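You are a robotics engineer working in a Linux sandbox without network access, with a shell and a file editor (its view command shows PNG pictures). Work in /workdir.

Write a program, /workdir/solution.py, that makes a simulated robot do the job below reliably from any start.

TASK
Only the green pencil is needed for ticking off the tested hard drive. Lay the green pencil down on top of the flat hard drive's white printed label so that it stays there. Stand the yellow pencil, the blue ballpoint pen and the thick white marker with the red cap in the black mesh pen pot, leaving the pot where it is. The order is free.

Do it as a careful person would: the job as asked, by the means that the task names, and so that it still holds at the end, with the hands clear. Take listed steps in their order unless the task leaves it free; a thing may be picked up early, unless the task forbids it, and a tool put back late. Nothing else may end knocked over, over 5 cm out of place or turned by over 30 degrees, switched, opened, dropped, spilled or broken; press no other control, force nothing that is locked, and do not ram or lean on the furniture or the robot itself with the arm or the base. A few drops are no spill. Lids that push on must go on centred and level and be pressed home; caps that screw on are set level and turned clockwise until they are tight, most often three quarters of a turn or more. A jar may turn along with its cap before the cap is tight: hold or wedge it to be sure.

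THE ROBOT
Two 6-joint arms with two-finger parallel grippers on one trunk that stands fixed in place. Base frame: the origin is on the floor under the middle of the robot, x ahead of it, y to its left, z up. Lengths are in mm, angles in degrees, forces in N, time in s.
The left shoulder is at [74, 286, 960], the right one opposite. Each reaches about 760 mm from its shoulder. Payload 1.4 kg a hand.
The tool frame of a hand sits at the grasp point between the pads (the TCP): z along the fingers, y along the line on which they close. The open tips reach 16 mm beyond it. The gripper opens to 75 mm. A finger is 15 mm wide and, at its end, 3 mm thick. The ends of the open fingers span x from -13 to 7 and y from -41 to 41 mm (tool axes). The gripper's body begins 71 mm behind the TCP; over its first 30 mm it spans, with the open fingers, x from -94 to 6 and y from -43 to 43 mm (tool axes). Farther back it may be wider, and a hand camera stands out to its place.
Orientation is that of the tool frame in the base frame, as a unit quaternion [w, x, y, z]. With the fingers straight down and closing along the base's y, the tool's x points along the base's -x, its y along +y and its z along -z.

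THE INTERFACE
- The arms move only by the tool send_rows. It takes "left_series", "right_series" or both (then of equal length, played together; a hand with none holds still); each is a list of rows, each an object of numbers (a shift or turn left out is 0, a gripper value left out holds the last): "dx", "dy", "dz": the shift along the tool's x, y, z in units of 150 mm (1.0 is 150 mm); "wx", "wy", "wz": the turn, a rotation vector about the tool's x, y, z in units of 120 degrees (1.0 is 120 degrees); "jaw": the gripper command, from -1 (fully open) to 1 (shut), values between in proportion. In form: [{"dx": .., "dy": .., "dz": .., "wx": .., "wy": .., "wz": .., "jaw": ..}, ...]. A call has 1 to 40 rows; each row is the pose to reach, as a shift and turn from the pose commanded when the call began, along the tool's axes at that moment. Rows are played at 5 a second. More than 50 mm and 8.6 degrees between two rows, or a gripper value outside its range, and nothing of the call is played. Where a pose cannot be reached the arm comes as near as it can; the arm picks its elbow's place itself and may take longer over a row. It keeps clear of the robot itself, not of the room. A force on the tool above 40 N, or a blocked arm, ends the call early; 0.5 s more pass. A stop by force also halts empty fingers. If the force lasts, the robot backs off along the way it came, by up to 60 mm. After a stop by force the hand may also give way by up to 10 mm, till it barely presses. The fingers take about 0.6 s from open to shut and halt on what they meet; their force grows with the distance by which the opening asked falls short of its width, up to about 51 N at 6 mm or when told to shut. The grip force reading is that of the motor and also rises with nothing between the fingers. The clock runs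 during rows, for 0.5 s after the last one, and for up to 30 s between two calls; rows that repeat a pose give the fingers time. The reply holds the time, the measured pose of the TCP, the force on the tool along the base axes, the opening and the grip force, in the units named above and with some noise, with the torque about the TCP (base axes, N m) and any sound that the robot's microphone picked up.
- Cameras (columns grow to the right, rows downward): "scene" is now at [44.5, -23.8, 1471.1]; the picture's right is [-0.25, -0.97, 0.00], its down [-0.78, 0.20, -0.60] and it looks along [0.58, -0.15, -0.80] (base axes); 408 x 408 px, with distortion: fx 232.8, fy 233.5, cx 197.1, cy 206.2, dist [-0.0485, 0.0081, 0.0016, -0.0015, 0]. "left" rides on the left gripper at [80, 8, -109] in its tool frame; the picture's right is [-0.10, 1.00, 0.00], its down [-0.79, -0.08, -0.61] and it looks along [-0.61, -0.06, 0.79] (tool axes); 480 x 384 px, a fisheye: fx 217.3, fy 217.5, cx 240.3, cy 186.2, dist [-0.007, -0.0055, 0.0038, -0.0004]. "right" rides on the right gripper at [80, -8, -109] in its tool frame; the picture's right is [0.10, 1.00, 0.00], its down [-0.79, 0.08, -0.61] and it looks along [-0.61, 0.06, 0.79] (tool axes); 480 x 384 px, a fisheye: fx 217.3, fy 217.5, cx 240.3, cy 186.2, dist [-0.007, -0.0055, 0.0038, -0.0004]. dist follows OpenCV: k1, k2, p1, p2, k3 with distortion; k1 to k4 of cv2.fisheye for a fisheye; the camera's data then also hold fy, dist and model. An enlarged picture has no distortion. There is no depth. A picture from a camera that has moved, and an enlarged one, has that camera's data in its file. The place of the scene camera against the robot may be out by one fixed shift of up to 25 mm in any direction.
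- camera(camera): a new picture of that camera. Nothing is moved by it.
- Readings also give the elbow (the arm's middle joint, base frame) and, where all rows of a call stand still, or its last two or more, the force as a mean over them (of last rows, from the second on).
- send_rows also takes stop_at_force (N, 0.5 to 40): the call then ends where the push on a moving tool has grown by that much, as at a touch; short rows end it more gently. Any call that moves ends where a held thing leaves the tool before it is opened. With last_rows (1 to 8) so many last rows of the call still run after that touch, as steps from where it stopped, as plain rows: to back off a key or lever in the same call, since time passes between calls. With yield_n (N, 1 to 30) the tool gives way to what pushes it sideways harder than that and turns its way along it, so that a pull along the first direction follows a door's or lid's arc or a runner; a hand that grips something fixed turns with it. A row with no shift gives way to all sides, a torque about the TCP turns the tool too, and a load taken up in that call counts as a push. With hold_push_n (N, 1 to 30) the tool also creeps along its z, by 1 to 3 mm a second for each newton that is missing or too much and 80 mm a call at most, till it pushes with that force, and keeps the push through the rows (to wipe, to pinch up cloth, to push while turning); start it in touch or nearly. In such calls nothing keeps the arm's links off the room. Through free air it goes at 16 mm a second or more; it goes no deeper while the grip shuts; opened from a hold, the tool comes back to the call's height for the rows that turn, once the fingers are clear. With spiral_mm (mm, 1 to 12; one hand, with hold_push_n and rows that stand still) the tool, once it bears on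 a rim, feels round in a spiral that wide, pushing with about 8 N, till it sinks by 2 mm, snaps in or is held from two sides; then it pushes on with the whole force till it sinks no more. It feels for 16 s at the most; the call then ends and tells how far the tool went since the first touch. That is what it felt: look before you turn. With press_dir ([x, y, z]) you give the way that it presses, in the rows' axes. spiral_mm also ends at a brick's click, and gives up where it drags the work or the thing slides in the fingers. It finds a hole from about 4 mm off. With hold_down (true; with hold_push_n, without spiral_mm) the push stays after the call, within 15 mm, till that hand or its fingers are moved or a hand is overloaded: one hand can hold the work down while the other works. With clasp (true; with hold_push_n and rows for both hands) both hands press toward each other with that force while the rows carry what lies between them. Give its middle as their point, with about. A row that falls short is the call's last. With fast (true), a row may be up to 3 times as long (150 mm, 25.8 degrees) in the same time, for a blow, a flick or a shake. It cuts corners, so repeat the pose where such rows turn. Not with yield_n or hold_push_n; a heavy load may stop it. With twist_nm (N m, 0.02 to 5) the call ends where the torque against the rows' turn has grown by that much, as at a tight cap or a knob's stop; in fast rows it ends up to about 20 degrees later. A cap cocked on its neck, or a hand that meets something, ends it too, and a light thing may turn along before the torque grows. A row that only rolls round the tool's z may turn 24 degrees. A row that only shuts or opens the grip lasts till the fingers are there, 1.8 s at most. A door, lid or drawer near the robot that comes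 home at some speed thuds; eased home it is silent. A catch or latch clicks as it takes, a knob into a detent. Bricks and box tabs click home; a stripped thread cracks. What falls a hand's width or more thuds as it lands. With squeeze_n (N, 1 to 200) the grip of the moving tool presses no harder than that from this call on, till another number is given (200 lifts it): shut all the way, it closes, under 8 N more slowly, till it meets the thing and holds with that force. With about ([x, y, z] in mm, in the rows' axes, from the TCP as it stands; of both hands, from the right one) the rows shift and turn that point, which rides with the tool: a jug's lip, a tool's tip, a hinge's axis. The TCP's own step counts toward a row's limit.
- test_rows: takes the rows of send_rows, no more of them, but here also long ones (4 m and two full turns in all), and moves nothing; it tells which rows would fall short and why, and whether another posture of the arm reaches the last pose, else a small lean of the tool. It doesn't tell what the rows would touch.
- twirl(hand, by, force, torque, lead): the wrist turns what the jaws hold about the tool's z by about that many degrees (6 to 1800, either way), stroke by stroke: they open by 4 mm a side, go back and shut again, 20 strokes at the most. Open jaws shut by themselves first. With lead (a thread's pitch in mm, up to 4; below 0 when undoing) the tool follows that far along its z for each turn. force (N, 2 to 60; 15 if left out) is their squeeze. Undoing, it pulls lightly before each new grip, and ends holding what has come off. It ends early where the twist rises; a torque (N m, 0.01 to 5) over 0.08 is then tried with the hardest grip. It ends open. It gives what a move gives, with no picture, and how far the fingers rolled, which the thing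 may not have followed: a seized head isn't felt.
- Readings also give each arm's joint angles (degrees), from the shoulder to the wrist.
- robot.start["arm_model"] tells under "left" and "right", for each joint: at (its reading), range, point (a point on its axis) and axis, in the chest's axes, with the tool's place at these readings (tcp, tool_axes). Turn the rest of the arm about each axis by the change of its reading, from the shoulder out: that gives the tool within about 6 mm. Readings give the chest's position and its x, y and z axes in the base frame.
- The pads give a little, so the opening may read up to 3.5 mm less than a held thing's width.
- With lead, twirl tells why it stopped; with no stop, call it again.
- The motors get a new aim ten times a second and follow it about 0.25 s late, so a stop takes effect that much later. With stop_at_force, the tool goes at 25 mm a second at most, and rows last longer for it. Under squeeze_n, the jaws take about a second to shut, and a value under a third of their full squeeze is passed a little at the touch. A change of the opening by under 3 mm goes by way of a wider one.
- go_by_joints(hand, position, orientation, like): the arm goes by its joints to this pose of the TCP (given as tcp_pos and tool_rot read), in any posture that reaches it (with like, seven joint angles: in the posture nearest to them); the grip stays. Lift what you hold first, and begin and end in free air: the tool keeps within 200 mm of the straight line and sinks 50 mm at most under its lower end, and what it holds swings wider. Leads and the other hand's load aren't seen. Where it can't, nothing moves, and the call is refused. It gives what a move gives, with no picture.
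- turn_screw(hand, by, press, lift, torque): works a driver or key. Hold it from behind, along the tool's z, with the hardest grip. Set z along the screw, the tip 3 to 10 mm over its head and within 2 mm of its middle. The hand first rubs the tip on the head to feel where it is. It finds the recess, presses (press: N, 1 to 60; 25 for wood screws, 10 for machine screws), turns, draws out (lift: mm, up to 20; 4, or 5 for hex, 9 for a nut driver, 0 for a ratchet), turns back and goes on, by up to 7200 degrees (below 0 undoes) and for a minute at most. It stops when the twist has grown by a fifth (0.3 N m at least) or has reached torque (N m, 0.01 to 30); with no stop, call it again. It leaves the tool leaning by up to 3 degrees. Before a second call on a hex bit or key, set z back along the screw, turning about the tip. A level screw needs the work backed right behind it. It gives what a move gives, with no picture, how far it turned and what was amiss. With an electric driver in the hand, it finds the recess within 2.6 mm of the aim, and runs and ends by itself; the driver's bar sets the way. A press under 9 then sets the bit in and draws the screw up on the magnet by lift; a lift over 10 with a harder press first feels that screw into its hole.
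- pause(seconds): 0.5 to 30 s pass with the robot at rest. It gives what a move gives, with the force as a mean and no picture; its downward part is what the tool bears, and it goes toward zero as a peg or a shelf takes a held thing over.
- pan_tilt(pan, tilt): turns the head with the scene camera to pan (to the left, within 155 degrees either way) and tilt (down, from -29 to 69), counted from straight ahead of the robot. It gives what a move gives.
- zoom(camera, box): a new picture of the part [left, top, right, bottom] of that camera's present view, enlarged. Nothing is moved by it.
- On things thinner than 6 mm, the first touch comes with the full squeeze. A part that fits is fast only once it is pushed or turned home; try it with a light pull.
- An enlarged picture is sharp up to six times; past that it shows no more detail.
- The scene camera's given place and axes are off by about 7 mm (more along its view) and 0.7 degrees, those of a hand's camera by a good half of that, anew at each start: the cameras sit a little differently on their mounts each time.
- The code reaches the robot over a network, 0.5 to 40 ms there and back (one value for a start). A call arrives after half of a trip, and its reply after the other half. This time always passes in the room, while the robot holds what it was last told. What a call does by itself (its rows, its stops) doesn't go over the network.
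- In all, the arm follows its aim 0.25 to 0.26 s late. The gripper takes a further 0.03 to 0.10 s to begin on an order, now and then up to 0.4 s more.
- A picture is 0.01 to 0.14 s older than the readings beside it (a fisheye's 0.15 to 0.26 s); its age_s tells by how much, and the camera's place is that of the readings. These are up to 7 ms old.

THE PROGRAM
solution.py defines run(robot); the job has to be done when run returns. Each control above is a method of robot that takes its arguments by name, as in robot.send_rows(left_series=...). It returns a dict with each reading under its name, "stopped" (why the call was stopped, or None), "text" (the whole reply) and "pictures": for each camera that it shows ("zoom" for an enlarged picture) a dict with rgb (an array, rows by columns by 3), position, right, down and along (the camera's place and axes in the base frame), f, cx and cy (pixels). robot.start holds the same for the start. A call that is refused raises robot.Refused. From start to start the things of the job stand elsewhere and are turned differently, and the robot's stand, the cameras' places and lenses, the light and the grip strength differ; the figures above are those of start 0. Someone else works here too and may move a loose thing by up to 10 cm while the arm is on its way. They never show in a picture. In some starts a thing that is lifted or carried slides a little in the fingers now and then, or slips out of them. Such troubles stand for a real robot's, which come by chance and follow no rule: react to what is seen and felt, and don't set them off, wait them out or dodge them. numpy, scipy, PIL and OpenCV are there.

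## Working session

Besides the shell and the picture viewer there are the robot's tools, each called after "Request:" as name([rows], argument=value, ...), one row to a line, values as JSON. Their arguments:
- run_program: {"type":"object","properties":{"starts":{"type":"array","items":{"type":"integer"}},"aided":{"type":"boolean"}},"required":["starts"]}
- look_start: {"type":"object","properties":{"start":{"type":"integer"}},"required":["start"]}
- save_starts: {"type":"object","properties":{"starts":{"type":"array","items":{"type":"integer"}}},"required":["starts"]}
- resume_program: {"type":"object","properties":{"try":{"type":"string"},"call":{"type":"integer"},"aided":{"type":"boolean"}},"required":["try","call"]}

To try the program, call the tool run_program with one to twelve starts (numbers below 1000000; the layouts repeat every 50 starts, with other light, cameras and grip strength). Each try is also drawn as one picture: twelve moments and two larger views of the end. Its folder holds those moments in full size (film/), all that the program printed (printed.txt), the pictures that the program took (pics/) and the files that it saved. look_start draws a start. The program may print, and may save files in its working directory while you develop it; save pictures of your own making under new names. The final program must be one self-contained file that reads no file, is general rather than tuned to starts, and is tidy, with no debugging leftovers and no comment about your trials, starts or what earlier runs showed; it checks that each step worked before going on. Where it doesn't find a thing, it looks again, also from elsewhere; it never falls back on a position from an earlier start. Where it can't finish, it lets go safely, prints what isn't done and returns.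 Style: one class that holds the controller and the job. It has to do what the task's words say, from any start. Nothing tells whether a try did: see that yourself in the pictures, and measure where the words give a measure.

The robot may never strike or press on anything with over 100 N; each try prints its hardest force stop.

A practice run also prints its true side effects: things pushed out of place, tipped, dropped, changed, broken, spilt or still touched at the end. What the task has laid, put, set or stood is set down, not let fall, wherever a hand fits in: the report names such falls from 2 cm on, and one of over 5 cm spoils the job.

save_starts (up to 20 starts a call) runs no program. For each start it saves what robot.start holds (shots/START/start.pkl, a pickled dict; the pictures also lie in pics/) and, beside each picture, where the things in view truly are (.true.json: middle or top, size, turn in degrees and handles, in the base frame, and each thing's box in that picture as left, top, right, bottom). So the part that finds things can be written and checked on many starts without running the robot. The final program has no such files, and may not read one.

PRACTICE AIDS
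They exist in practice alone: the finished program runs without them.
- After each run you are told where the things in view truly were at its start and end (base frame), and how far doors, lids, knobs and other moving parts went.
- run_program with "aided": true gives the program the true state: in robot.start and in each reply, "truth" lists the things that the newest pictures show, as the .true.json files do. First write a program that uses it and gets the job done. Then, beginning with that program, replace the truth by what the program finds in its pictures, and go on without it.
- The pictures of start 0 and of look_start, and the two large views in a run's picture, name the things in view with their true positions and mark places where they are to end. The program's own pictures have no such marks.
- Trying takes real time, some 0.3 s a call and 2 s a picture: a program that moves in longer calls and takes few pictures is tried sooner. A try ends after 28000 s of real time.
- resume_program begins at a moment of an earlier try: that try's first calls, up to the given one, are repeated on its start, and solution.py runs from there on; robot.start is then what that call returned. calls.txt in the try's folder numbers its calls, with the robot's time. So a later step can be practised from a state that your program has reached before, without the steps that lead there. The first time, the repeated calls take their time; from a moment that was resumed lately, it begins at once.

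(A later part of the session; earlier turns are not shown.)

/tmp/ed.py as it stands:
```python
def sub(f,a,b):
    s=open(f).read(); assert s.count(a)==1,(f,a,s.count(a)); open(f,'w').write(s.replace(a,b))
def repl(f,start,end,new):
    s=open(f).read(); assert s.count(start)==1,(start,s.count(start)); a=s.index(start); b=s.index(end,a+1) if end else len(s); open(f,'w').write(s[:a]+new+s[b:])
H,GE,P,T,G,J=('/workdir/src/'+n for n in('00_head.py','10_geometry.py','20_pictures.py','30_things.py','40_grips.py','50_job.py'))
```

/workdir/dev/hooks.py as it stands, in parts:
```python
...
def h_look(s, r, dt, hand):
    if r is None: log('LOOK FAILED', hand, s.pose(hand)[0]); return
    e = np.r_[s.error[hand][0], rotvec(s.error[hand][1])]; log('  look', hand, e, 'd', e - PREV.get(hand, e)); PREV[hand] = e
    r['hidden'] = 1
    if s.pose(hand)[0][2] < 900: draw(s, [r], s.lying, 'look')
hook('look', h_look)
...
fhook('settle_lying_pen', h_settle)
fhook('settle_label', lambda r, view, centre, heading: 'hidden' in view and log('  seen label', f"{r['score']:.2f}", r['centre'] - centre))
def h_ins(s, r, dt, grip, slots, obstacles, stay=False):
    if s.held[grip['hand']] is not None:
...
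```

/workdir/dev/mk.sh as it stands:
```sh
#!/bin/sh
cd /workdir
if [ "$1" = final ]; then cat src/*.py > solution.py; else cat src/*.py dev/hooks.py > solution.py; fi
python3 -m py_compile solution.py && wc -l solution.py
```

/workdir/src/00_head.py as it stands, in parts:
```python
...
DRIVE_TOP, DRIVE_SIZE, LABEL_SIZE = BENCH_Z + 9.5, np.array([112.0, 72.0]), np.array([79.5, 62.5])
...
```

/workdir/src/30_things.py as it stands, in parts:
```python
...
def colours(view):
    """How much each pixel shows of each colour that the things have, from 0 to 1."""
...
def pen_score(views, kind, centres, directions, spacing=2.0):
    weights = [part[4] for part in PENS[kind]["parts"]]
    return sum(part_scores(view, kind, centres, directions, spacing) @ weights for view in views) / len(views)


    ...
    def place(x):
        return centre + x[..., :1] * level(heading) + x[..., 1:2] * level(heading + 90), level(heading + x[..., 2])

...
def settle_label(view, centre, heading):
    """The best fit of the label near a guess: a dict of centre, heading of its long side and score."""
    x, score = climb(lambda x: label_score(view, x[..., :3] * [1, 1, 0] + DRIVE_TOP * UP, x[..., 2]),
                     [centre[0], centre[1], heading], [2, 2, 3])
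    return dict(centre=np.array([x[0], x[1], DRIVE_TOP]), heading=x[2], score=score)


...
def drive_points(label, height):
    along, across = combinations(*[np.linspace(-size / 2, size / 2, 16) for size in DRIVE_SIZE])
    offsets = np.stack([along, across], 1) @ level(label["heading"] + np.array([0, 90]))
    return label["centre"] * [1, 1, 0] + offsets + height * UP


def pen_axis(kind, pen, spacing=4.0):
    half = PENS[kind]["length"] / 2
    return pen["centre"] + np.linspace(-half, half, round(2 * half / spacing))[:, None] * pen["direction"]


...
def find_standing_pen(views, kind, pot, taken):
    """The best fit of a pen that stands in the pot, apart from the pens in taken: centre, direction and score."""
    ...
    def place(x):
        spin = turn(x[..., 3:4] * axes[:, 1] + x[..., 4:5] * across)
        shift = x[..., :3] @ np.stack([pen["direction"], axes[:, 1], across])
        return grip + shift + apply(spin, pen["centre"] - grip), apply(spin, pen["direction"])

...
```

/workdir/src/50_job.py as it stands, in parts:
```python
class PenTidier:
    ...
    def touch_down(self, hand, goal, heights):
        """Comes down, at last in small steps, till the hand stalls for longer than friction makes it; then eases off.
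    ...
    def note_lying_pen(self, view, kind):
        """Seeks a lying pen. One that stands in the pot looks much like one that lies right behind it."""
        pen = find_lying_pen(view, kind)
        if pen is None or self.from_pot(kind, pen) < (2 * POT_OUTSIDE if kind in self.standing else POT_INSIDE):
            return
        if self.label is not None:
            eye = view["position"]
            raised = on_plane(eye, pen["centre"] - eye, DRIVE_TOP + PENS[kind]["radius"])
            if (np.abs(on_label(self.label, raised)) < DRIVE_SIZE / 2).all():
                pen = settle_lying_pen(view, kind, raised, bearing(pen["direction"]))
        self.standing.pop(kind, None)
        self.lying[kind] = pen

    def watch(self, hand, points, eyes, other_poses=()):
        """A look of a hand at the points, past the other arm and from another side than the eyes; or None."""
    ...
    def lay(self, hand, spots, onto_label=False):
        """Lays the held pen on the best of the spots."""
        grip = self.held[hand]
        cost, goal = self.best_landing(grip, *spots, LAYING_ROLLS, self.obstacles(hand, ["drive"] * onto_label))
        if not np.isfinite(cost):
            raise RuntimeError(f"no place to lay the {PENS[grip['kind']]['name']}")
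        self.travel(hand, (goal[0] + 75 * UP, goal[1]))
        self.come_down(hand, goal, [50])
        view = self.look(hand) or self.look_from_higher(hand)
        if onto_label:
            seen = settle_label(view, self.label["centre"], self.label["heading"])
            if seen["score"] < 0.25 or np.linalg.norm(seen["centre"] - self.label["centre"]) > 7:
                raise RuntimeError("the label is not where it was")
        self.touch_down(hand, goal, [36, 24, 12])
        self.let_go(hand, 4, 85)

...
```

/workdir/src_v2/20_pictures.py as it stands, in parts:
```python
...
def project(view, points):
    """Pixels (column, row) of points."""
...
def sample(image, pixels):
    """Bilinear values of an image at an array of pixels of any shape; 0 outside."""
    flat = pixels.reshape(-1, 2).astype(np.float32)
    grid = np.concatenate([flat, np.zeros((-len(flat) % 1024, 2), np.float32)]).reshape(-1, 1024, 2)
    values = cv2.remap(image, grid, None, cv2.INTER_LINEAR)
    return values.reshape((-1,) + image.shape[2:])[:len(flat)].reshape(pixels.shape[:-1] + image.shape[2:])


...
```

View /tmp/p.png

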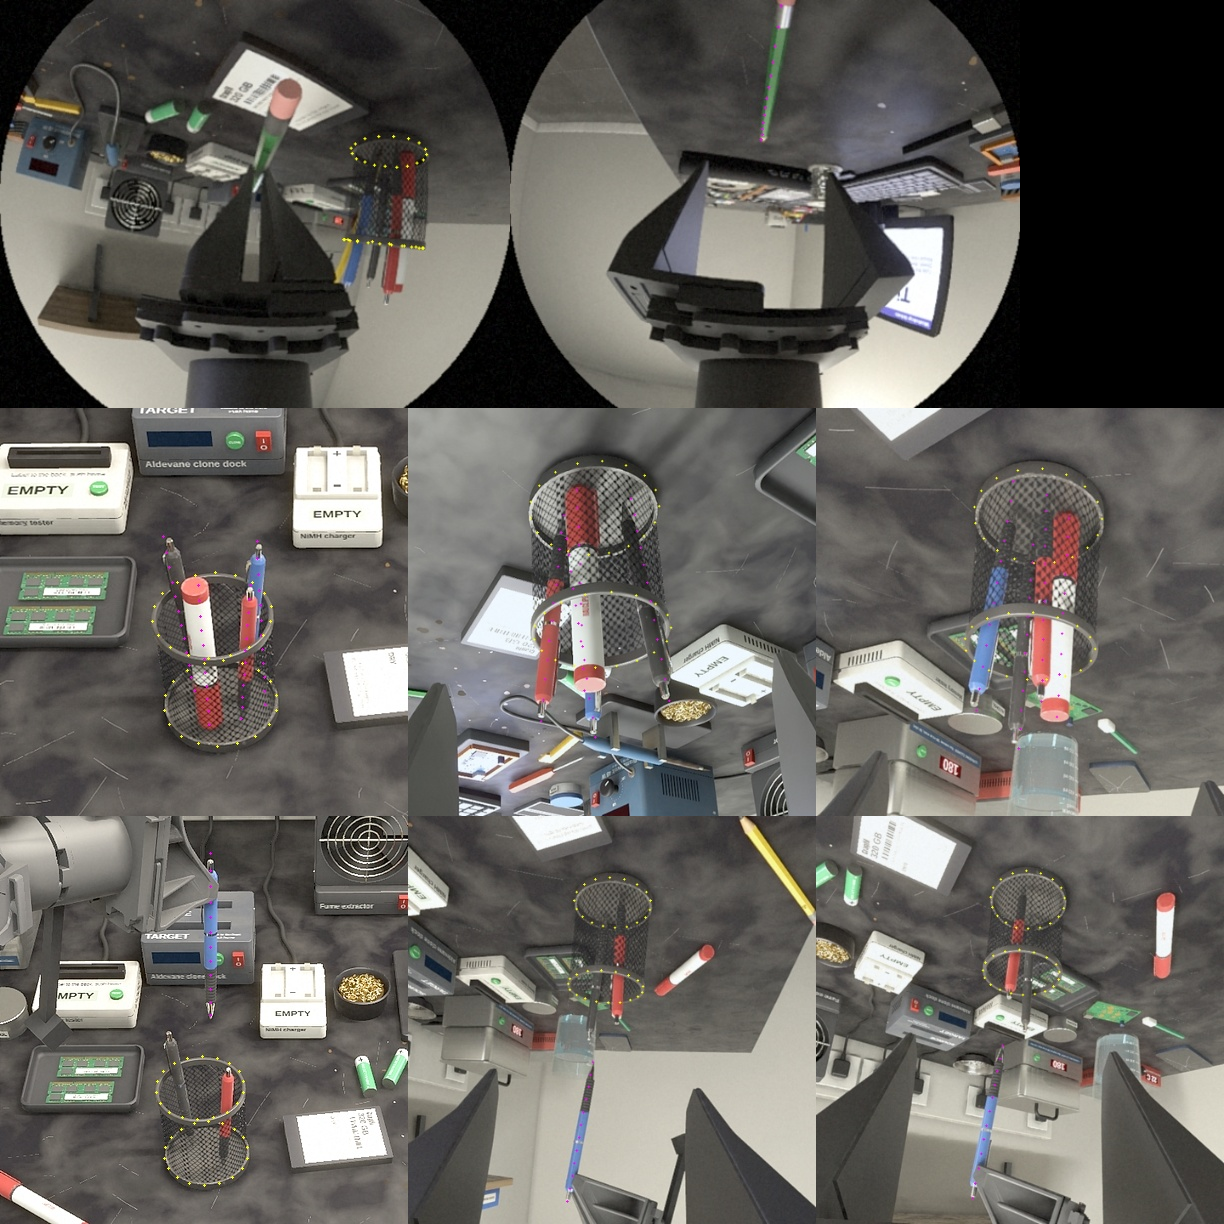

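```bash
cd /workdir && cat > /tmp/e8.py <<'EOF'
exec(open('/tmp/ed.py').read())
repl(J,'        if onto_label:\n','        self.touch_down(hand, goal, [36, 24, 12])','''        if onto_label and not shows_label(view, self.label):
            raise RuntimeError("the label is not where it was")
''')
sub(T,'''def pen_axis(''','''def shows_label(view, label):
    """Whether a view, in which the label may be partly hidden, shows it in the same place."""
    seen = settle_label(view, label["centre"], label["heading"])
    white = sample(colours(view)["white"], project(view, drive_points(label, DRIVE_TOP))).mean()
    return white > 0.2 and np.linalg.norm(seen["centre"] - label["centre"]) < 8


def pen_axis(''')
sub(J,'''            self.standing.pop(kind, None)
            pen = find_standing_pen(views, kind, self.pot, self.standing)
            if pen["score"] > 0.33:
''','''            before = self.standing.pop(kind, None)
            pen = find_standing_pen(views, kind, self.pot, self.standing)
            if before and pen_score(views, kind, before["centre"], before["direction"]) > pen["score"] - 0.1:
                pen = dict(before, score=pen["score"])
            if pen["score"] > (0.25 if before else 0.33):
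''')
K='/workdir/dev/hooks.py'
sub(K,"""r['centre'] - centre))
def h_ins""","""r['centre'] - centre, sample(colours(view)['white'], project(view, drive_points(r, DRIVE_TOP))).mean().round(2)))
def h_ins""")
sub(K,"    r['hidden'] = 1\n","    r['hidden'] = 1\n")
EOF
python3 /tmp/e8.py; dev/mk.sh
```

```text
1562 solution.py
```

Request:
run_program(starts=[2,11,24,0,18,7,23,14], aided=true)

```text
start 2: the program ran to its end; ended at 495 s after 334 calls; force stops 0; side effects: none; picture: runs/013_start2/film.png
truly, at the start (base frame, mm): pencil middle [593.0, -284.0, 764.0], turned 35.0 degrees; hard drive middle [667.0, -122.0, 764.0], turned 87.0 degrees; pencil middle [498.0, 81.0, 764.0], turned 92.0 degrees; pot of pens top [642.0, 224.0, 764.0], turned 126.0 degrees; pen middle [585.0, -22.0, 765.0], turned 104.0 degrees; marker pen middle [497.0, 256.0, 769.0], turned -35.0 degrees; pen middle [630.0, 199.0, 835.0], turned 62.0 degrees; pen pot middle [642.0, 224.0, 809.0], turned 126.0 degrees; pen middle [653.0, 251.0, 835.0], turned -114.0 degrees; laptop fan wheel middle [549.0, -655.0, 785.0], turned to 0.0 degrees (shut 0.0, open 360.0)
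truly, at the end (base frame, mm): pencil middle [666.0, -116.0, 772.0], turned 42.0 degrees; hard drive middle [667.0, -122.0, 764.0], turned 87.0 degrees; pencil middle [669.0, 208.0, 849.0], turned -34.0 degrees; pot of pens top [642.0, 224.0, 764.0], turned 126.0 degrees; pen middle [621.0, 209.0, 834.0], turned 75.0 degrees; marker pen middle [629.0, 234.0, 831.0], turned -99.0 degrees; pen middle [653.0, 251.0, 834.0], turned -115.0 degrees; pen middle [630.0, 199.0, 835.0], turned 62.0 degrees; laptop fan wheel middle [549.0, -655.0, 785.0], turned to 0.0 degrees (shut 0.0, open 360.0)
truly, parts that move: laptop fan wheel turns from 0 (shut) to 360 (open) degrees: 0 at the start, 0 to 0 on the way, 0 at the end; battery lock slider slides from 0 (shut) to 3 (open) mm: 0 at the start, 0 to 0 on the way, 0 at the end; brass wool slides from 0 (shut) to 11 (open) mm: -0 at the start, -0 to -0 on the way, -0 at the end; memory test key slides from 0 (shut) to 2 (open) mm: -0 at the start, -0 to -0 on the way, -0 at the end; first contact spring slides from 0 (shut) to 2 (open) mm: -0 at the start, -0 to -0 on the way, -0 at the end; second contact spring slides from 0 (shut) to 2 (open) mm: -0 at the start, -0 to -0 on the way, -0 at the end; space key slides from 0 (shut) to 3 (open) mm: -0 at the start, -0 to -0 on the way, -0 at the end; first control key slides from 0 (shut) to 3 (open) mm: -0 at the start, -0 to -0 on the way, -0 at the end
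[334] Done.

start 11: the program ran to its end; ended at 803 s after 545 calls; force stops 0; side effects: none; picture: runs/013_start11/film.png
truly, at the start (base frame, mm): pencil middle [537.0, -236.0, 764.0], turned -25.0 degrees; hard drive middle [615.0, -126.0, 764.0], turned -84.0 degrees; pencil middle [438.0, 29.0, 764.0], turned -83.0 degrees; pot of pens top [597.0, 259.0, 764.0], turned -50.0 degrees; pen middle [579.0, 133.0, 765.0], turned 165.0 degrees; marker pen middle [438.0, 332.0, 769.0], turned -92.0 degrees; pen middle [588.0, 232.0, 835.0], turned 70.0 degrees; pen middle [608.0, 285.0, 835.0], turned -114.0 degrees; pen pot middle [597.0, 259.0, 809.0], turned -50.0 degrees; laptop fan wheel middle [499.0, -604.0, 785.0], turned to 0.0 degrees (shut 0.0, open 360.0); memory module middle [696.0, 262.0, 765.0], turned -90.0 degrees; antistatic tray middle [715.0, 260.0, 767.0], turned -90.0 degrees; memory module middle [734.0, 256.0, 765.0], turned -90.0 degrees; green circuit board middle [716.0, 398.0, 765.0], turned -71.0 degrees; cleaning swab middle [685.0, 512.0, 763.0], turned -87.0 degrees; solder reel middle [638.0, -518.0, 793.0], turned -90.0 degrees
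truly, at the end (base frame, mm): pencil middle [621.0, -126.0, 772.0], turned 43.0 degrees; hard drive middle [615.0, -126.0, 764.0], turned -84.0 degrees; pencil middle [629.0, 268.0, 850.0], turned -152.0 degrees; pot of pens top [599.0, 259.0, 764.0], turned -50.0 degrees; pen middle [625.0, 247.0, 834.0], turned -9.0 degrees; marker pen middle [586.0, 265.0, 831.0], turned 1.0 degrees; pen middle [610.0, 285.0, 835.0], turned -114.0 degrees; battery lock slider middle [459.0, -581.0, 791.0], slid to 0.0 (shut 0.0, open 3.0); pen middle [590.0, 232.0, 834.0], turned 69.0 degrees; laptop fan wheel middle [499.0, -604.0, 785.0], turned to 0.0 degrees (shut 0.0, open 360.0); caddy screw middle [592.0, -582.0, 790.0], turned to 0.0 degrees (shut 0.0, open 720.0); solder reel middle [638.0, -518.0, 793.0], turned -90.0 degrees; pen pot middle [599.0, 259.0, 809.0], turned -50.0 degrees; drive caddy middle [616.0, -644.0, 785.0], turned -96.0 degrees
truly, parts that move: laptop fan wheel turns from 0 (shut) to 360 (open) degrees: 0 at the start, 0 to 0 on the way, 0 at the end; battery lock slider slides from 0 (shut) to 3 (open) mm: 0 at the start, 0 to 0 on the way, 0 at the end; caddy screw turns from 0 (shut) to 720 (open) degrees: 0 at the start, 0 to 0 on the way, 0 at the end; caddy screw turns from 0 (shut) to 720 (open) degrees: 0 at the start, 0 to 0 on the way, 0 at the end; caddy screw turns from 0 (shut) to 720 (open) degrees: 0 at the start, 0 to 0 on the way, 0 at the end; brass wool slides from 0 (shut) to 11 (open) mm: -0 at the start, -0 to -0 on the way, -0 at the end; first contact spring slides from 0 (shut) to 2 (open) mm: -0 at the start, -0 to -0 on the way, -0 at the end; second contact spring slides from 0 (shut) to 2 (open) mm: -0 at the start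, -0 to -0 on the way, -0 at the end
[165] Trying again: no clear way for the right arm
[189] Trying again: no clear way for the right arm
[258] Trying again: no clear way for the right arm
[358] Trying again: no clear way for the right arm
[382] Trying again: no clear way for the right arm
[545] Done.

start 24: the program ran to its end; ended at 751 s after 481 calls; force stops 0; side effects: none; picture: runs/013_start24/film.png
truly, at the start (base frame, mm): pencil middle [451.0, -288.0, 764.0], turned 62.0 degrees; hard drive middle [550.0, -253.0, 764.0], turned 91.0 degrees; pencil middle [411.0, -34.0, 764.0], turned 165.0 degrees; pot of pens top [580.0, 78.0, 764.0], turned 149.0 degrees; pen middle [559.0, -55.0, 765.0], turned 57.0 degrees; marker pen middle [516.0, 167.0, 769.0], turned 10.0 degrees; pen middle [579.0, 50.0, 835.0], turned 85.0 degrees; pen middle [579.0, 107.0, 835.0], turned -91.0 degrees; pen pot middle [580.0, 78.0, 809.0], turned 149.0 degrees; rechargeable cell middle [666.0, -86.0, 767.0], turned -82.0 degrees; rechargeable cell middle [678.0, -119.0, 767.0], turned -113.0 degrees; dust brush middle [624.0, -392.0, 765.0], turned 90.0 degrees; blue power board middle [680.0, -330.0, 779.0], turned -90.0 degrees; board holder middle [680.0, -330.0, 770.0], turned -90.0 degrees; iron cord middle [720.0, -205.0, 771.0]
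truly, at the end (base frame, mm): pencil middle [549.0, -248.0, 772.0], turned -97.0 degrees; hard drive middle [548.0, -252.0, 764.0], turned 91.0 degrees; pencil middle [610.0, 89.0, 850.0], turned -155.0 degrees; pen middle [608.0, 68.0, 835.0], turned 153.0 degrees; marker pen middle [566.0, 80.0, 831.0], turned -11.0 degrees; cleaning swab middle [635.0, 462.0, 763.0], turned -87.0 degrees; flux remover beaker middle [735.0, 452.0, 823.0], turned -90.0 degrees; solder reel middle [588.0, -568.0, 793.0], turned -90.0 degrees; caddy screw middle [542.0, -632.0, 790.0], turned to 0.0 degrees (shut 0.0, open 720.0); laptop fan wheel middle [449.0, -654.0, 785.0], turned to 0.0 degrees (shut 0.0, open 360.0); dust brush middle [624.0, -392.0, 765.0], turned 90.0 degrees; green circuit board middle [666.0, 348.0, 765.0], turned -71.0 degrees
truly, parts that move: battery lock slider slides from 0 (shut) to 3 (open) mm: 0 at the start, 0 to 0 on the way, 0 at the end; laptop fan wheel turns from 0 (shut) to 360 (open) degrees: 0 at the start, 0 to 0 on the way, 0 at the end; caddy screw turns from 0 (shut) to 720 (open) degrees: 0 at the start, 0 to 0 on the way, 0 at the end; first control key slides from 0 (shut) to 3 (open) mm: -0 at the start, -0 to -0 on the way, -0 at the end; memory test key slides from 0 (shut) to 2 (open) mm: -0 at the start, -0 to -0 on the way, -0 at the end; brass wool slides from 0 (shut) to 11 (open) mm: -0 at the start, -0 to -0 on the way, -0 at the end; first contact spring slides from 0 (shut) to 2 (open) mm: -0 at the start, -0 to -0 on the way, -0 at the end; second contact spring slides from 0 (shut) to 2 (open) mm: -0 at the start, -0 to -0 on the way, -0 at the end
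[294] Trying again: no clear way for the left arm
[317] Trying again: no clear way for the left arm
[481] Done.

start 0: the program ran to its end; ended at 727 s after 503 calls; force stops 0; side effects: none; picture: runs/013_start0/film.png
truly, at the start (base frame, mm): pencil middle [415.0, -151.0, 764.0], turned 88.0 degrees; hard drive middle [597.0, -298.0, 764.0], turned 80.0 degrees; pencil middle [433.0, 26.0, 764.0], turned -63.0 degrees; pot of pens top [571.0, 38.0, 764.0], turned 174.0 degrees; pen middle [505.0, -141.0, 765.0], turned 154.0 degrees; marker pen middle [580.0, 158.0, 769.0], turned 16.0 degrees; pen middle [558.0, 64.0, 835.0], turned -66.0 degrees; pen middle [582.0, 12.0, 835.0], turned 110.0 degrees; pen pot middle [571.0, 38.0, 809.0], turned 174.0 degrees; rechargeable cell middle [716.0, -136.0, 767.0], turned -82.0 degrees; rechargeable cell middle [728.0, -169.0, 767.0], turned -113.0 degrees
truly, at the end (base frame, mm): pencil middle [596.0, -294.0, 772.0], turned 65.0 degrees; hard drive middle [597.0, -298.0, 764.0], turned 80.0 degrees; pencil middle [600.0, 51.0, 849.0], turned -167.0 degrees; pot of pens top [571.0, 38.0, 764.0], turned 174.0 degrees; pen middle [568.0, 43.0, 822.0], turned -35.0 degrees; marker pen middle [580.0, 59.0, 831.0], turned -70.0 degrees; cleaning swab middle [685.0, 412.0, 763.0], turned -87.0 degrees; flux remover beaker middle [785.0, 402.0, 823.0], turned -90.0 degrees
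truly, parts that move: memory test key slides from 0 (shut) to 2 (open) mm: -0 at the start, -0 to -0 on the way, -0 at the end; brass wool slides from 0 (shut) to 11 (open) mm: -0 at the start, -0 to -0 on the way, -0 at the end; clone key slides from 0 (shut) to 2 (open) mm: -0 at the start, -0 to -0 on the way, -0 at the end; drive dock switch turns from -12 (shut) to 12 (open) degrees: -12 at the start, -12 to -12 on the way, -12 at the end; first contact spring slides from 0 (shut) to 2 (open) mm: -0 at the start, -0 to -0 on the way, -0 at the end; second contact spring slides from 0 (shut) to 2 (open) mm: -0 at the start, -0 to -0 on the way, -0 at the end; first control key slides from 0 (shut) to 3 (open) mm: -0 at the start, -0 to -0 on the way, -0 at the end; caddy screw turns from 0 (shut) to 720 (open) degrees: 0 at the start, 0 to 0 on the way, 0 at the end
[96] Trying again: no way to reach the blue ballpoint pen
[112] Trying again: no way to reach the blue ballpoint pen
[270] Trying again: no clear way for the left arm
[293] Trying again: no clear way for the left arm
[455] Trying again: no way to reach the blue ballpoint pen
[471] Trying again: no way to reach the blue ballpoint pen
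[487] Trying again: no way to reach the blue ballpoint pen
[503] Not done: blue ballpoint pen

start 18: the program ran to its end; ended at 725 s after 481 calls; force stops 0; side effects: none; picture: runs/013_start18/film.png
truly, at the start (base frame, mm): pencil middle [466.0, -205.0, 764.0], turned -69.0 degrees; hard drive middle [571.0, -227.0, 764.0], turned 88.0 degrees; pencil middle [423.0, -9.0, 764.0], turned 84.0 degrees; pot of pens top [641.0, 53.0, 764.0], turned 176.0 degrees; pen middle [551.0, -58.0, 765.0], turned -22.0 degrees; marker pen middle [506.0, 320.0, 769.0], turned 12.0 degrees; laptop fan wheel middle [499.0, -654.0, 785.0], turned to 0.0 degrees (shut 0.0, open 360.0); pen middle [627.0, 78.0, 835.0], turned -64.0 degrees; memory module middle [493.0, -790.0, 782.0], turned -96.0 degrees; pen middle [653.0, 27.0, 835.0], turned 112.0 degrees; pen pot middle [641.0, 53.0, 809.0], turned 176.0 degrees; memory module middle [503.0, -791.0, 786.0], turned -96.0 degrees; solder reel middle [638.0, -568.0, 793.0], turned -90.0 degrees; drive caddy middle [616.0, -694.0, 785.0], turned -96.0 degrees; laptop lid middle [534.0, -784.0, 764.0], turned to -0.0 degrees (shut 0.0, open 130.0); laptop middle [533.0, -784.0, 780.0], turned -96.0 degrees
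truly, at the end (base frame, mm): pencil middle [568.0, -224.0, 772.0], turned -98.0 degrees; hard drive middle [570.0, -227.0, 764.0], turned 88.0 degrees; pencil middle [666.0, 72.0, 849.0], turned -130.0 degrees; pot of pens top [641.0, 53.0, 764.0], turned 176.0 degrees; pen middle [635.0, 54.0, 822.0], turned -1.0 degrees; marker pen middle [644.0, 70.0, 831.0], turned -135.0 degrees; laptop fan wheel middle [499.0, -654.0, 785.0], turned to 0.0 degrees (shut 0.0, open 360.0); solder reel middle [638.0, -568.0, 793.0], turned -90.0 degrees
truly, parts that move: laptop fan wheel turns from 0 (shut) to 360 (open) degrees: 0 at the start, 0 to 0 on the way, 0 at the end; laptop lid turns from 0 (shut) to 130 (open) degrees: -0 at the start, -0 to -0 on the way, -0 at the end; caddy screw turns from 0 (shut) to 720 (open) degrees: 0 at the start, 0 to 0 on the way, 0 at the end; memory test key slides from 0 (shut) to 2 (open) mm: -0 at the start, -0 to -0 on the way, -0 at the end; brass wool slides from 0 (shut) to 11 (open) mm: -0 at the start, -0 to -0 on the way, -0 at the end; first contact spring slides from 0 (shut) to 2 (open) mm: -0 at the start, -0 to -0 on the way, -0 at the end; second contact spring slides from 0 (shut) to 2 (open) mm: -0 at the start, -0 to -0 on the way, -0 at the end; clone key slides from 0 (shut) to 2 (open) mm: -0 at the start, -0 to -0 on the way, -0 at the end
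[141] Trying again: no way to reach the blue ballpoint pen
[383] Trying again: no way to reach the blue ballpoint pen
[399] Trying again: no way to reach the blue ballpoint pen
[415] Trying again: no way to reach the yellow pencil
[440] Trying again: no way to reach the blue ballpoint pen
[456] Trying again: no way to reach the yellow pencil
[481] Not done: blue ballpoint pen

start 7: the program ran to its end; ended at 1201 s after 788 calls; force stops 0; side effects: none; picture: runs/013_start7/film.png
truly, at the start (base frame, mm): pencil middle [394.0, -183.0, 764.0], turned 98.0 degrees; hard drive middle [518.0, -289.0, 764.0], turned 147.0 degrees; pencil middle [436.0, 57.0, 764.0], turned 0.0 degrees; pot of pens top [540.0, 136.0, 764.0], turned 151.0 degrees; pen middle [481.0, -34.0, 765.0], turned 85.0 degrees; marker pen middle [492.0, 330.0, 769.0], turned 77.0 degrees; pen middle [539.0, 165.0, 835.0], turned -89.0 degrees; pen middle [540.0, 108.0, 835.0], turned 87.0 degrees; pen pot middle [540.0, 136.0, 809.0], turned 151.0 degrees; laptop fan wheel middle [449.0, -654.0, 785.0], turned to 0.0 degrees (shut 0.0, open 360.0); memory module middle [646.0, 212.0, 765.0], turned -90.0 degrees; antistatic tray middle [665.0, 210.0, 767.0], turned -90.0 degrees; memory module middle [684.0, 206.0, 765.0], turned -90.0 degrees; solder reel middle [588.0, -568.0, 793.0], turned -90.0 degrees; green circuit board middle [666.0, 348.0, 765.0], turned -71.0 degrees; memory module middle [443.0, -790.0, 782.0], turned -96.0 degrees
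truly, at the end (base frame, mm): pencil middle [518.0, -288.0, 772.0], turned 148.0 degrees; hard drive middle [518.0, -289.0, 764.0], turned 147.0 degrees; pencil middle [568.0, 121.0, 850.0], turned 153.0 degrees; pot of pens top [540.0, 136.0, 764.0], turned 151.0 degrees; pen middle [554.0, 159.0, 833.0], turned -60.0 degrees; marker pen middle [527.0, 137.0, 831.0], turned -38.0 degrees; solder reel middle [588.0, -568.0, 793.0], turned -90.0 degrees; laptop fan wheel middle [449.0, -654.0, 785.0], turned to 0.0 degrees (shut 0.0, open 360.0); dust brush middle [624.0, -392.0, 765.0], turned 90.0 degrees; pen middle [538.0, 164.0, 834.0], turned -82.0 degrees; cleaning swab middle [635.0, 462.0, 763.0], turned -87.0 degrees
truly, parts that move: laptop fan wheel turns from 0 (shut) to 360 (open) degrees: 0 at the start, 0 to 0 on the way, 0 at the end; first control key slides from 0 (shut) to 3 (open) mm: -0 at the start, -0 to -0 on the way, -0 at the end; caddy screw turns from 0 (shut) to 720 (open) degrees: 0 at the start, 0 to 0 on the way, 0 at the end; caddy screw turns from 0 (shut) to 720 (open) degrees: 0 at the start, 0 to 0 on the way, 0 at the end; menu key slides from 0 (shut) to 3 (open) mm: -0 at the start, -0 to -0 on the way, -0 at the end; alt key slides from 0 (shut) to 3 (open) mm: -0 at the start, -0 to -0 on the way, -0 at the end; memory test key slides from 0 (shut) to 2 (open) mm: -0 at the start, -0 to -0 on the way, -0 at the end; second contact spring slides from 0 (shut) to 2 (open) mm: -0 at the start, -0 to -0 on the way, -0 at the end
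[46] Trying again: no clear way for the left arm
[77] Trying again: no clear way for the left arm
[192] Trying again: no way to stand the blue ballpoint pen in the pot
[258] Trying again: no way to stand the blue ballpoint pen in the pot
[372] Trying again: no way to stand the blue ballpoint pen in the pot
[438] Trying again: no way to stand the blue ballpoint pen in the pot
[788] Done.

start 23: the program ran to its end; ended at 734 s after 499 calls; force stops 0; side effects: none; picture: runs/013_start23/film.png
truly, at the start (base frame, mm): pencil middle [462.0, -199.0, 764.0], turned 61.0 degrees; hard drive middle [591.0, -207.0, 764.0], turned 50.0 degrees; pencil middle [447.0, 4.0, 764.0], turned 64.0 degrees; pot of pens top [597.0, 104.0, 764.0], turned -12.0 degrees; pen middle [610.0, -56.0, 765.0], turned 126.0 degrees; marker pen middle [533.0, 366.0, 769.0], turned 164.0 degrees; pen middle [589.0, 131.0, 835.0], turned -76.0 degrees; laptop fan wheel middle [499.0, -654.0, 785.0], turned to 0.0 degrees (shut 0.0, open 360.0); pen middle [607.0, 77.0, 835.0], turned 108.0 degrees; pen pot middle [597.0, 104.0, 809.0], turned -12.0 degrees
truly, at the end (base frame, mm): pencil middle [592.0, -207.0, 772.0], turned 42.0 degrees; hard drive middle [591.0, -207.0, 764.0], turned 50.0 degrees; pencil middle [628.0, 96.0, 850.0], turned -3.0 degrees; pot of pens top [597.0, 104.0, 764.0], turned -12.0 degrees; pen middle [626.0, 114.0, 835.0], turned -8.0 degrees; marker pen middle [581.0, 96.0, 831.0], turned 58.0 degrees; solder reel middle [638.0, -568.0, 793.0], turned -90.0 degrees; caddy screw middle [592.0, -632.0, 790.0], turned to 0.0 degrees (shut 0.0, open 720.0); laptop fan wheel middle [499.0, -654.0, 785.0], turned to 0.0 degrees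 (shut 0.0, open 360.0); dust brush middle [674.0, -392.0, 765.0], turned 90.0 degrees
truly, parts that move: laptop fan wheel turns from 0 (shut) to 360 (open) degrees: 0 at the start, 0 to 0 on the way, 0 at the end; caddy screw turns from 0 (shut) to 720 (open) degrees: 0 at the start, 0 to 0 on the way, 0 at the end; memory test key slides from 0 (shut) to 2 (open) mm: -0 at the start, -0 to -0 on the way, -0 at the end; brass wool slides from 0 (shut) to 11 (open) mm: -0 at the start, -0 to -0 on the way, -0 at the end; second contact spring slides from 0 (shut) to 2 (open) mm: -0 at the start, -0 to -0 on the way, -0 at the end; first contact spring slides from 0 (shut) to 2 (open) mm: -0 at the start, -0 to -0 on the way, -0 at the end; clone key slides from 0 (shut) to 2 (open) mm: -0 at the start, -0 to -0 on the way, -0 at the end; drive dock switch turns from -12 (shut) to 12 (open) degrees: -12 at the start, -12 to -12 on the way, -12 at the end
[209] Trying again: no way to reach the blue ballpoint pen
[225] Trying again: no way to reach the blue ballpoint pen
[261] Trying again: no clear way for the right arm
[284] Trying again: no clear way for the right arm
[451] Trying again: no way to reach the blue ballpoint pen
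[467] Trying again: no way to reach the blue ballpoint pen
[483] Trying again: no way to reach the blue ballpoint pen
[499] Not done: blue ballpoint pen

start 14: the program ran to its end; ended at 661 s after 411 calls; force stops 0; side effects: none; picture: runs/013_start14/film.png
truly, at the start (base frame, mm): pencil middle [540.0, -275.0, 764.0], turned -129.0 degrees; hard drive middle [590.0, -60.0, 764.0], turned -39.0 degrees; pencil middle [478.0, 144.0, 764.0], turned 86.0 degrees; pot of pens top [606.0, 118.0, 764.0], turned -178.0 degrees; pen middle [589.0, 37.0, 765.0], turned 178.0 degrees; marker pen middle [536.0, 375.0, 769.0], turned -176.0 degrees; pen middle [590.0, 142.0, 835.0], turned -58.0 degrees; laptop fan wheel middle [499.0, -654.0, 785.0], turned to 0.0 degrees (shut 0.0, open 360.0); pen middle [620.0, 93.0, 835.0], turned 118.0 degrees; pen pot middle [606.0, 118.0, 809.0], turned -178.0 degrees; solder reel middle [638.0, -568.0, 793.0], turned -90.0 degrees
truly, at the end (base frame, mm): pencil middle [594.0, -61.0, 772.0], turned 164.0 degrees; hard drive middle [590.0, -60.0, 764.0], turned -39.0 degrees; pencil middle [615.0, 147.0, 849.0], turned -111.0 degrees; pot of pens top [607.0, 118.0, 764.0], turned -178.0 degrees; pen middle [632.0, 124.0, 835.0], turned -160.0 degrees; marker pen middle [592.0, 108.0, 831.0], turned 98.0 degrees; battery lock slider middle [459.0, -631.0, 791.0], slid to 0.0 (shut 0.0, open 3.0); solder reel middle [638.0, -568.0, 793.0], turned -90.0 degrees; caddy screw middle [592.0, -632.0, 790.0], turned to 0.0 degrees (shut 0.0, open 720.0); laptop fan wheel middle [499.0, -654.0, 785.0], turned to 0.0 degrees (shut 0.0, open 360.0); dust brush middle [674.0, -392.0, 765.0], turned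 90.0 degrees; caddy screw middle [655.0, -639.0, 790.0], turned to 0.0 degrees (shut 0.0, open 720.0); card reader middle [676.0, -590.0, 764.0], turned 77.0 degrees; space key middle [711.0, -584.0, 776.0], slid to -0.0 (shut 0.0, open 3.0); blue power board middle [730.0, -330.0, 779.0], turned -90.0 degrees; drive caddy middle [616.0, -694.0, 785.0], turned -96.0 degrees
truly, parts that move: laptop fan wheel turns from 0 (shut) to 360 (open) degrees: 0 at the start, 0 to 0 on the way, 0 at the end; first control key slides from 0 (shut) to 3 (open) mm: -0 at the start, -0 to -0 on the way, -0 at the end; space key slides from 0 (shut) to 3 (open) mm: -0 at the start, -0 to -0 on the way, -0 at the end; first shift key slides from 0 (shut) to 3 (open) mm: -0 at the start, -0 to -0 on the way, -0 at the end; battery lock slider slides from 0 (shut) to 3 (open) mm: 0 at the start, 0 to 0 on the way, 0 at the end; caddy screw turns from 0 (shut) to 720 (open) degrees: 0 at the start, 0 to 0 on the way, 0 at the end; caddy screw turns from 0 (shut) to 720 (open) degrees: 0 at the start, 0 to 0 on the way, 0 at the end; menu key slides from 0 (shut) to 3 (open) mm: -0 at the start, -0 to -0 on the way, -0 at the end
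[211] Trying again: the pot is not where it was
[411] Done.
```

```bash
cd /workdir; for r in 0 18 23; do echo == $r; grep -vE "  pot|  look|  seen|mount|^\S+ grip" runs/013_start$r/log.txt | cut -c1-250 | head -19; done
```

```text
== 0
[16] survey lift -0 pot [571.9  55.8 760. ] label 0.96 {'blue': 0.67, 'marker': 0.89, 'yellow': 0.82, 'green': 0.89} 8s
[23] standing red 0.83 20@116>32@116 7deg err [ 0  0 -1]; black 0.30 20@-68>31@-68 7deg err [0 0 0]
[25] PLAN blue right 1 pitch -10.0  7s
[43] touch [3.  0.3 1.5] [ 0.7 -1.1  0.1] F [0.1, 0.0, 2.9] lag 10.2
[45]   insertion cost 6.2 gap 4 az 14 tilt 95 rise 160
[53] held blue 0.65 [0.41, 0.7] shift [-6.9 -5.3  4.9] 3.8deg err [-1 -2 -2]
[53]   insertion cost 7.9 gap 4 az 14 tilt 98 rise 160
[71] touch [-1.3 -0.2 -2.9] [ 0.3 -0.6 -0.1] F [-3.3, -1.5, 1.0] lag 4.0
[71]   release blue 18@13>25@12 4deg err [-1  2 -3]
[87] survey lift -0 pot [571.9  55.8 760. ] label 0.97 {'blue': 0.62, 'marker': 0.9, 'yellow': 0.83, 'green': 0.89} 5s
[94] standing black 0.30 20@-68>31@-68 7deg err [0 0 0]; red 0.77 35@122>31@-96 33deg err [ 0 -1  0]
[96] PRINT Trying again: no way to reach the blue ballpoint pen
[112] survey lift -0 pot [571.9  55.8 760. ] label 0.97 {'blue': 0.62, 'marker': 0.9, 'yellow': 0.82, 'green': 0.89} 6s
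[112] PRINT Trying again: no way to reach the blue ballpoint pen
[128] survey lift -0 pot [571.9  55.8 760. ] label 0.97 {'blue': 0.62, 'marker': 0.9, 'yellow': 0.82, 'green': 0.89} 6s
[128] PLAN marker left -1 pitch -10.0 restage 7s
[143] touch [ 0.9 -0.  -0.8] [ 0.1 -0.4  0.1] F [5.1, -1.0, 2.3] lag 8.9
[160] touch [ 1.   1.2 -1.8] [ 0.1 -0.3  0.2] F [0.7, -0.2, 3.6] lag 8.3
[175] survey lift -0 pot [571.9  55.8 760. ] label 0.97 {'blue': 0.62, 'marker': 0.91, 'yellow': 0.82, 'green': 0.89} 6s
== 18
[16] survey lift 7 pot [638.7  56.4 760. ] label 0.93 {'blue': 0.77, 'marker': 0.91, 'yellow': 0.81, 'green': 0.87} 8s
[23] standing red 0.84 17@118>32@117 9deg err [ 1  0 -1]; black 0.26 20@-64>31@-64 7deg err [0 1 0]
[25] PLAN blue left -1 pitch -30.0 restage 8s
[38] touch [-1.1  1.3  0.4] [ 0.1 -0.   0.1] F [0.5, -0.3, 3.5] lag 7.6
[53] touch [ 2.6 -0.8  2.6] [ 0.  -0.2  0.2] F [-3.7, 1.8, 2.3] lag 8.7
[68] survey lift 7 pot [638.7  56.4 760. ] label 0.92 {'blue': 0.84, 'marker': 0.91, 'yellow': 0.82, 'green': 0.87} 5s
[68] PLAN blue left 1 pitch 0.0  5s
[87] touch [ 5.3 -2.5  1.8] [-0.8 -1.4  0.1] F [-1.5, 1.0, 2.9] lag 10.5
[89]   insertion cost 1.2 gap 8 az -82 tilt 93 rise 160
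[99] held blue 0.77 [0.68, 0.82, 0.89] shift [ 8.7  2.5 -0.8] 3.2deg err [0 1 1]
[99]   insertion cost 2.1 gap 8 az -82 tilt 93 rise 160
[116] touch [ 1.4 -0.1  0.5] [-0.4 -0.4  0.1] F [-5.4, 0.0, 1.4] lag 4.2
[116]   release blue 19@35>27@39 5deg err [1 1 0]
[132] survey lift 7 pot [638.7  56.4 760. ] label 0.92 {'blue': 0.57, 'marker': 0.9, 'yellow': 0.82, 'green': 0.87} 6s
[139] standing black 0.26 20@-64>31@-64 7deg err [-1  0  0]; red 0.78 35@121>32@-85 35deg err [ 1 -2 -1]
[141] PRINT Trying again: no way to reach the blue ballpoint pen
[157] survey lift 7 pot [638.7  56.4 760. ] label 0.92 {'blue': 0.58, 'marker': 0.9, 'yellow': 0.82, 'green': 0.87} 5s
[157] PLAN marker left -1 pitch 0.0 restage 8s
[171] touch [-0.6  0.1  0.7] [ 0.2 -0.3 -0. ] F [-1.2, 0.2, 3.8] lag 9.0
== 23
[16] survey lift -1 pot [571.9  93.7 760. ] label 0.88 {'blue': 0.87, 'marker': 0.93, 'yellow': 0.76, 'green': 0.91} 8s
[23] standing red 0.95 22@-75>32@-73 6deg err [-1 -1  0]; black 0.29 20@108>31@108 7deg err [-1  0  0]
[25] PLAN blue right -1 pitch 10.0  11s
[40] touch [3.2 3.1 0.8] [ 0.6 -0.4  0.2] F [4.0, 3.6, 3.4] lag 10.3
[42]   insertion cost 7.9 gap 4 az 32 tilt 75 rise 160
[50] held blue 0.60 [0.68, 0.67] shift [ 2.   5.6 -7.8] 1.2deg err [-3  2 -3]
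[50]   insertion cost 7.6 gap 3 az 32 tilt 75 rise 160
[71] touch [ 3.3 -0.9 -4.3] [ 0.6 -0.6 -0.3] F [-2.7, -2.2, 1.8] lag 13.4
[71]   release blue 22@30>29@31 4deg err [-4  1 -4]
[87] survey lift -1 pot [571.9  93.7 760. ] label 0.88 {'marker': 0.93, 'yellow': 0.76, 'green': 0.91} 5s
[94] standing black 0.29 20@108>31@108 7deg err [-1  0  0]; red 0.94 22@-75>32@-73 6deg err [-1 -1  1]; blue 0.64 19@35>31@17 8deg err [-3  0 -1]
[96] PLAN marker left 1 pitch 0.0 restage 11s
[110] touch [ 2.1  0.4 -1.4] [-0.1 -0.  -0.2] F [5.3, 0.3, 2.6] lag 8.4
[126] touch [ 1.4  0.9 -0.4] [0.1 0.3 0.2] F [-1.1, -1.5, 2.2] lag 8.0
[141] survey lift -1 pot [571.9  93.7 760. ] label 0.88 {'marker': 0.95, 'yellow': 0.76, 'green': 0.91} 6s
[141] PLAN marker left -1 pitch 0.0  5s
[155] touch [ 1.4 -0.1 -1.7] [ 0.1 -0.3 -0.4] F [-2.1, 0.2, 3.1] lag 7.8
[157]   insertion cost 0.2 gap 14 az 38 tilt 91 rise 160
[165] held marker 0.46 [0.36, 0.28] shift [6.3 7.4 1.9] 6.9deg err [-1  0 -4]
```

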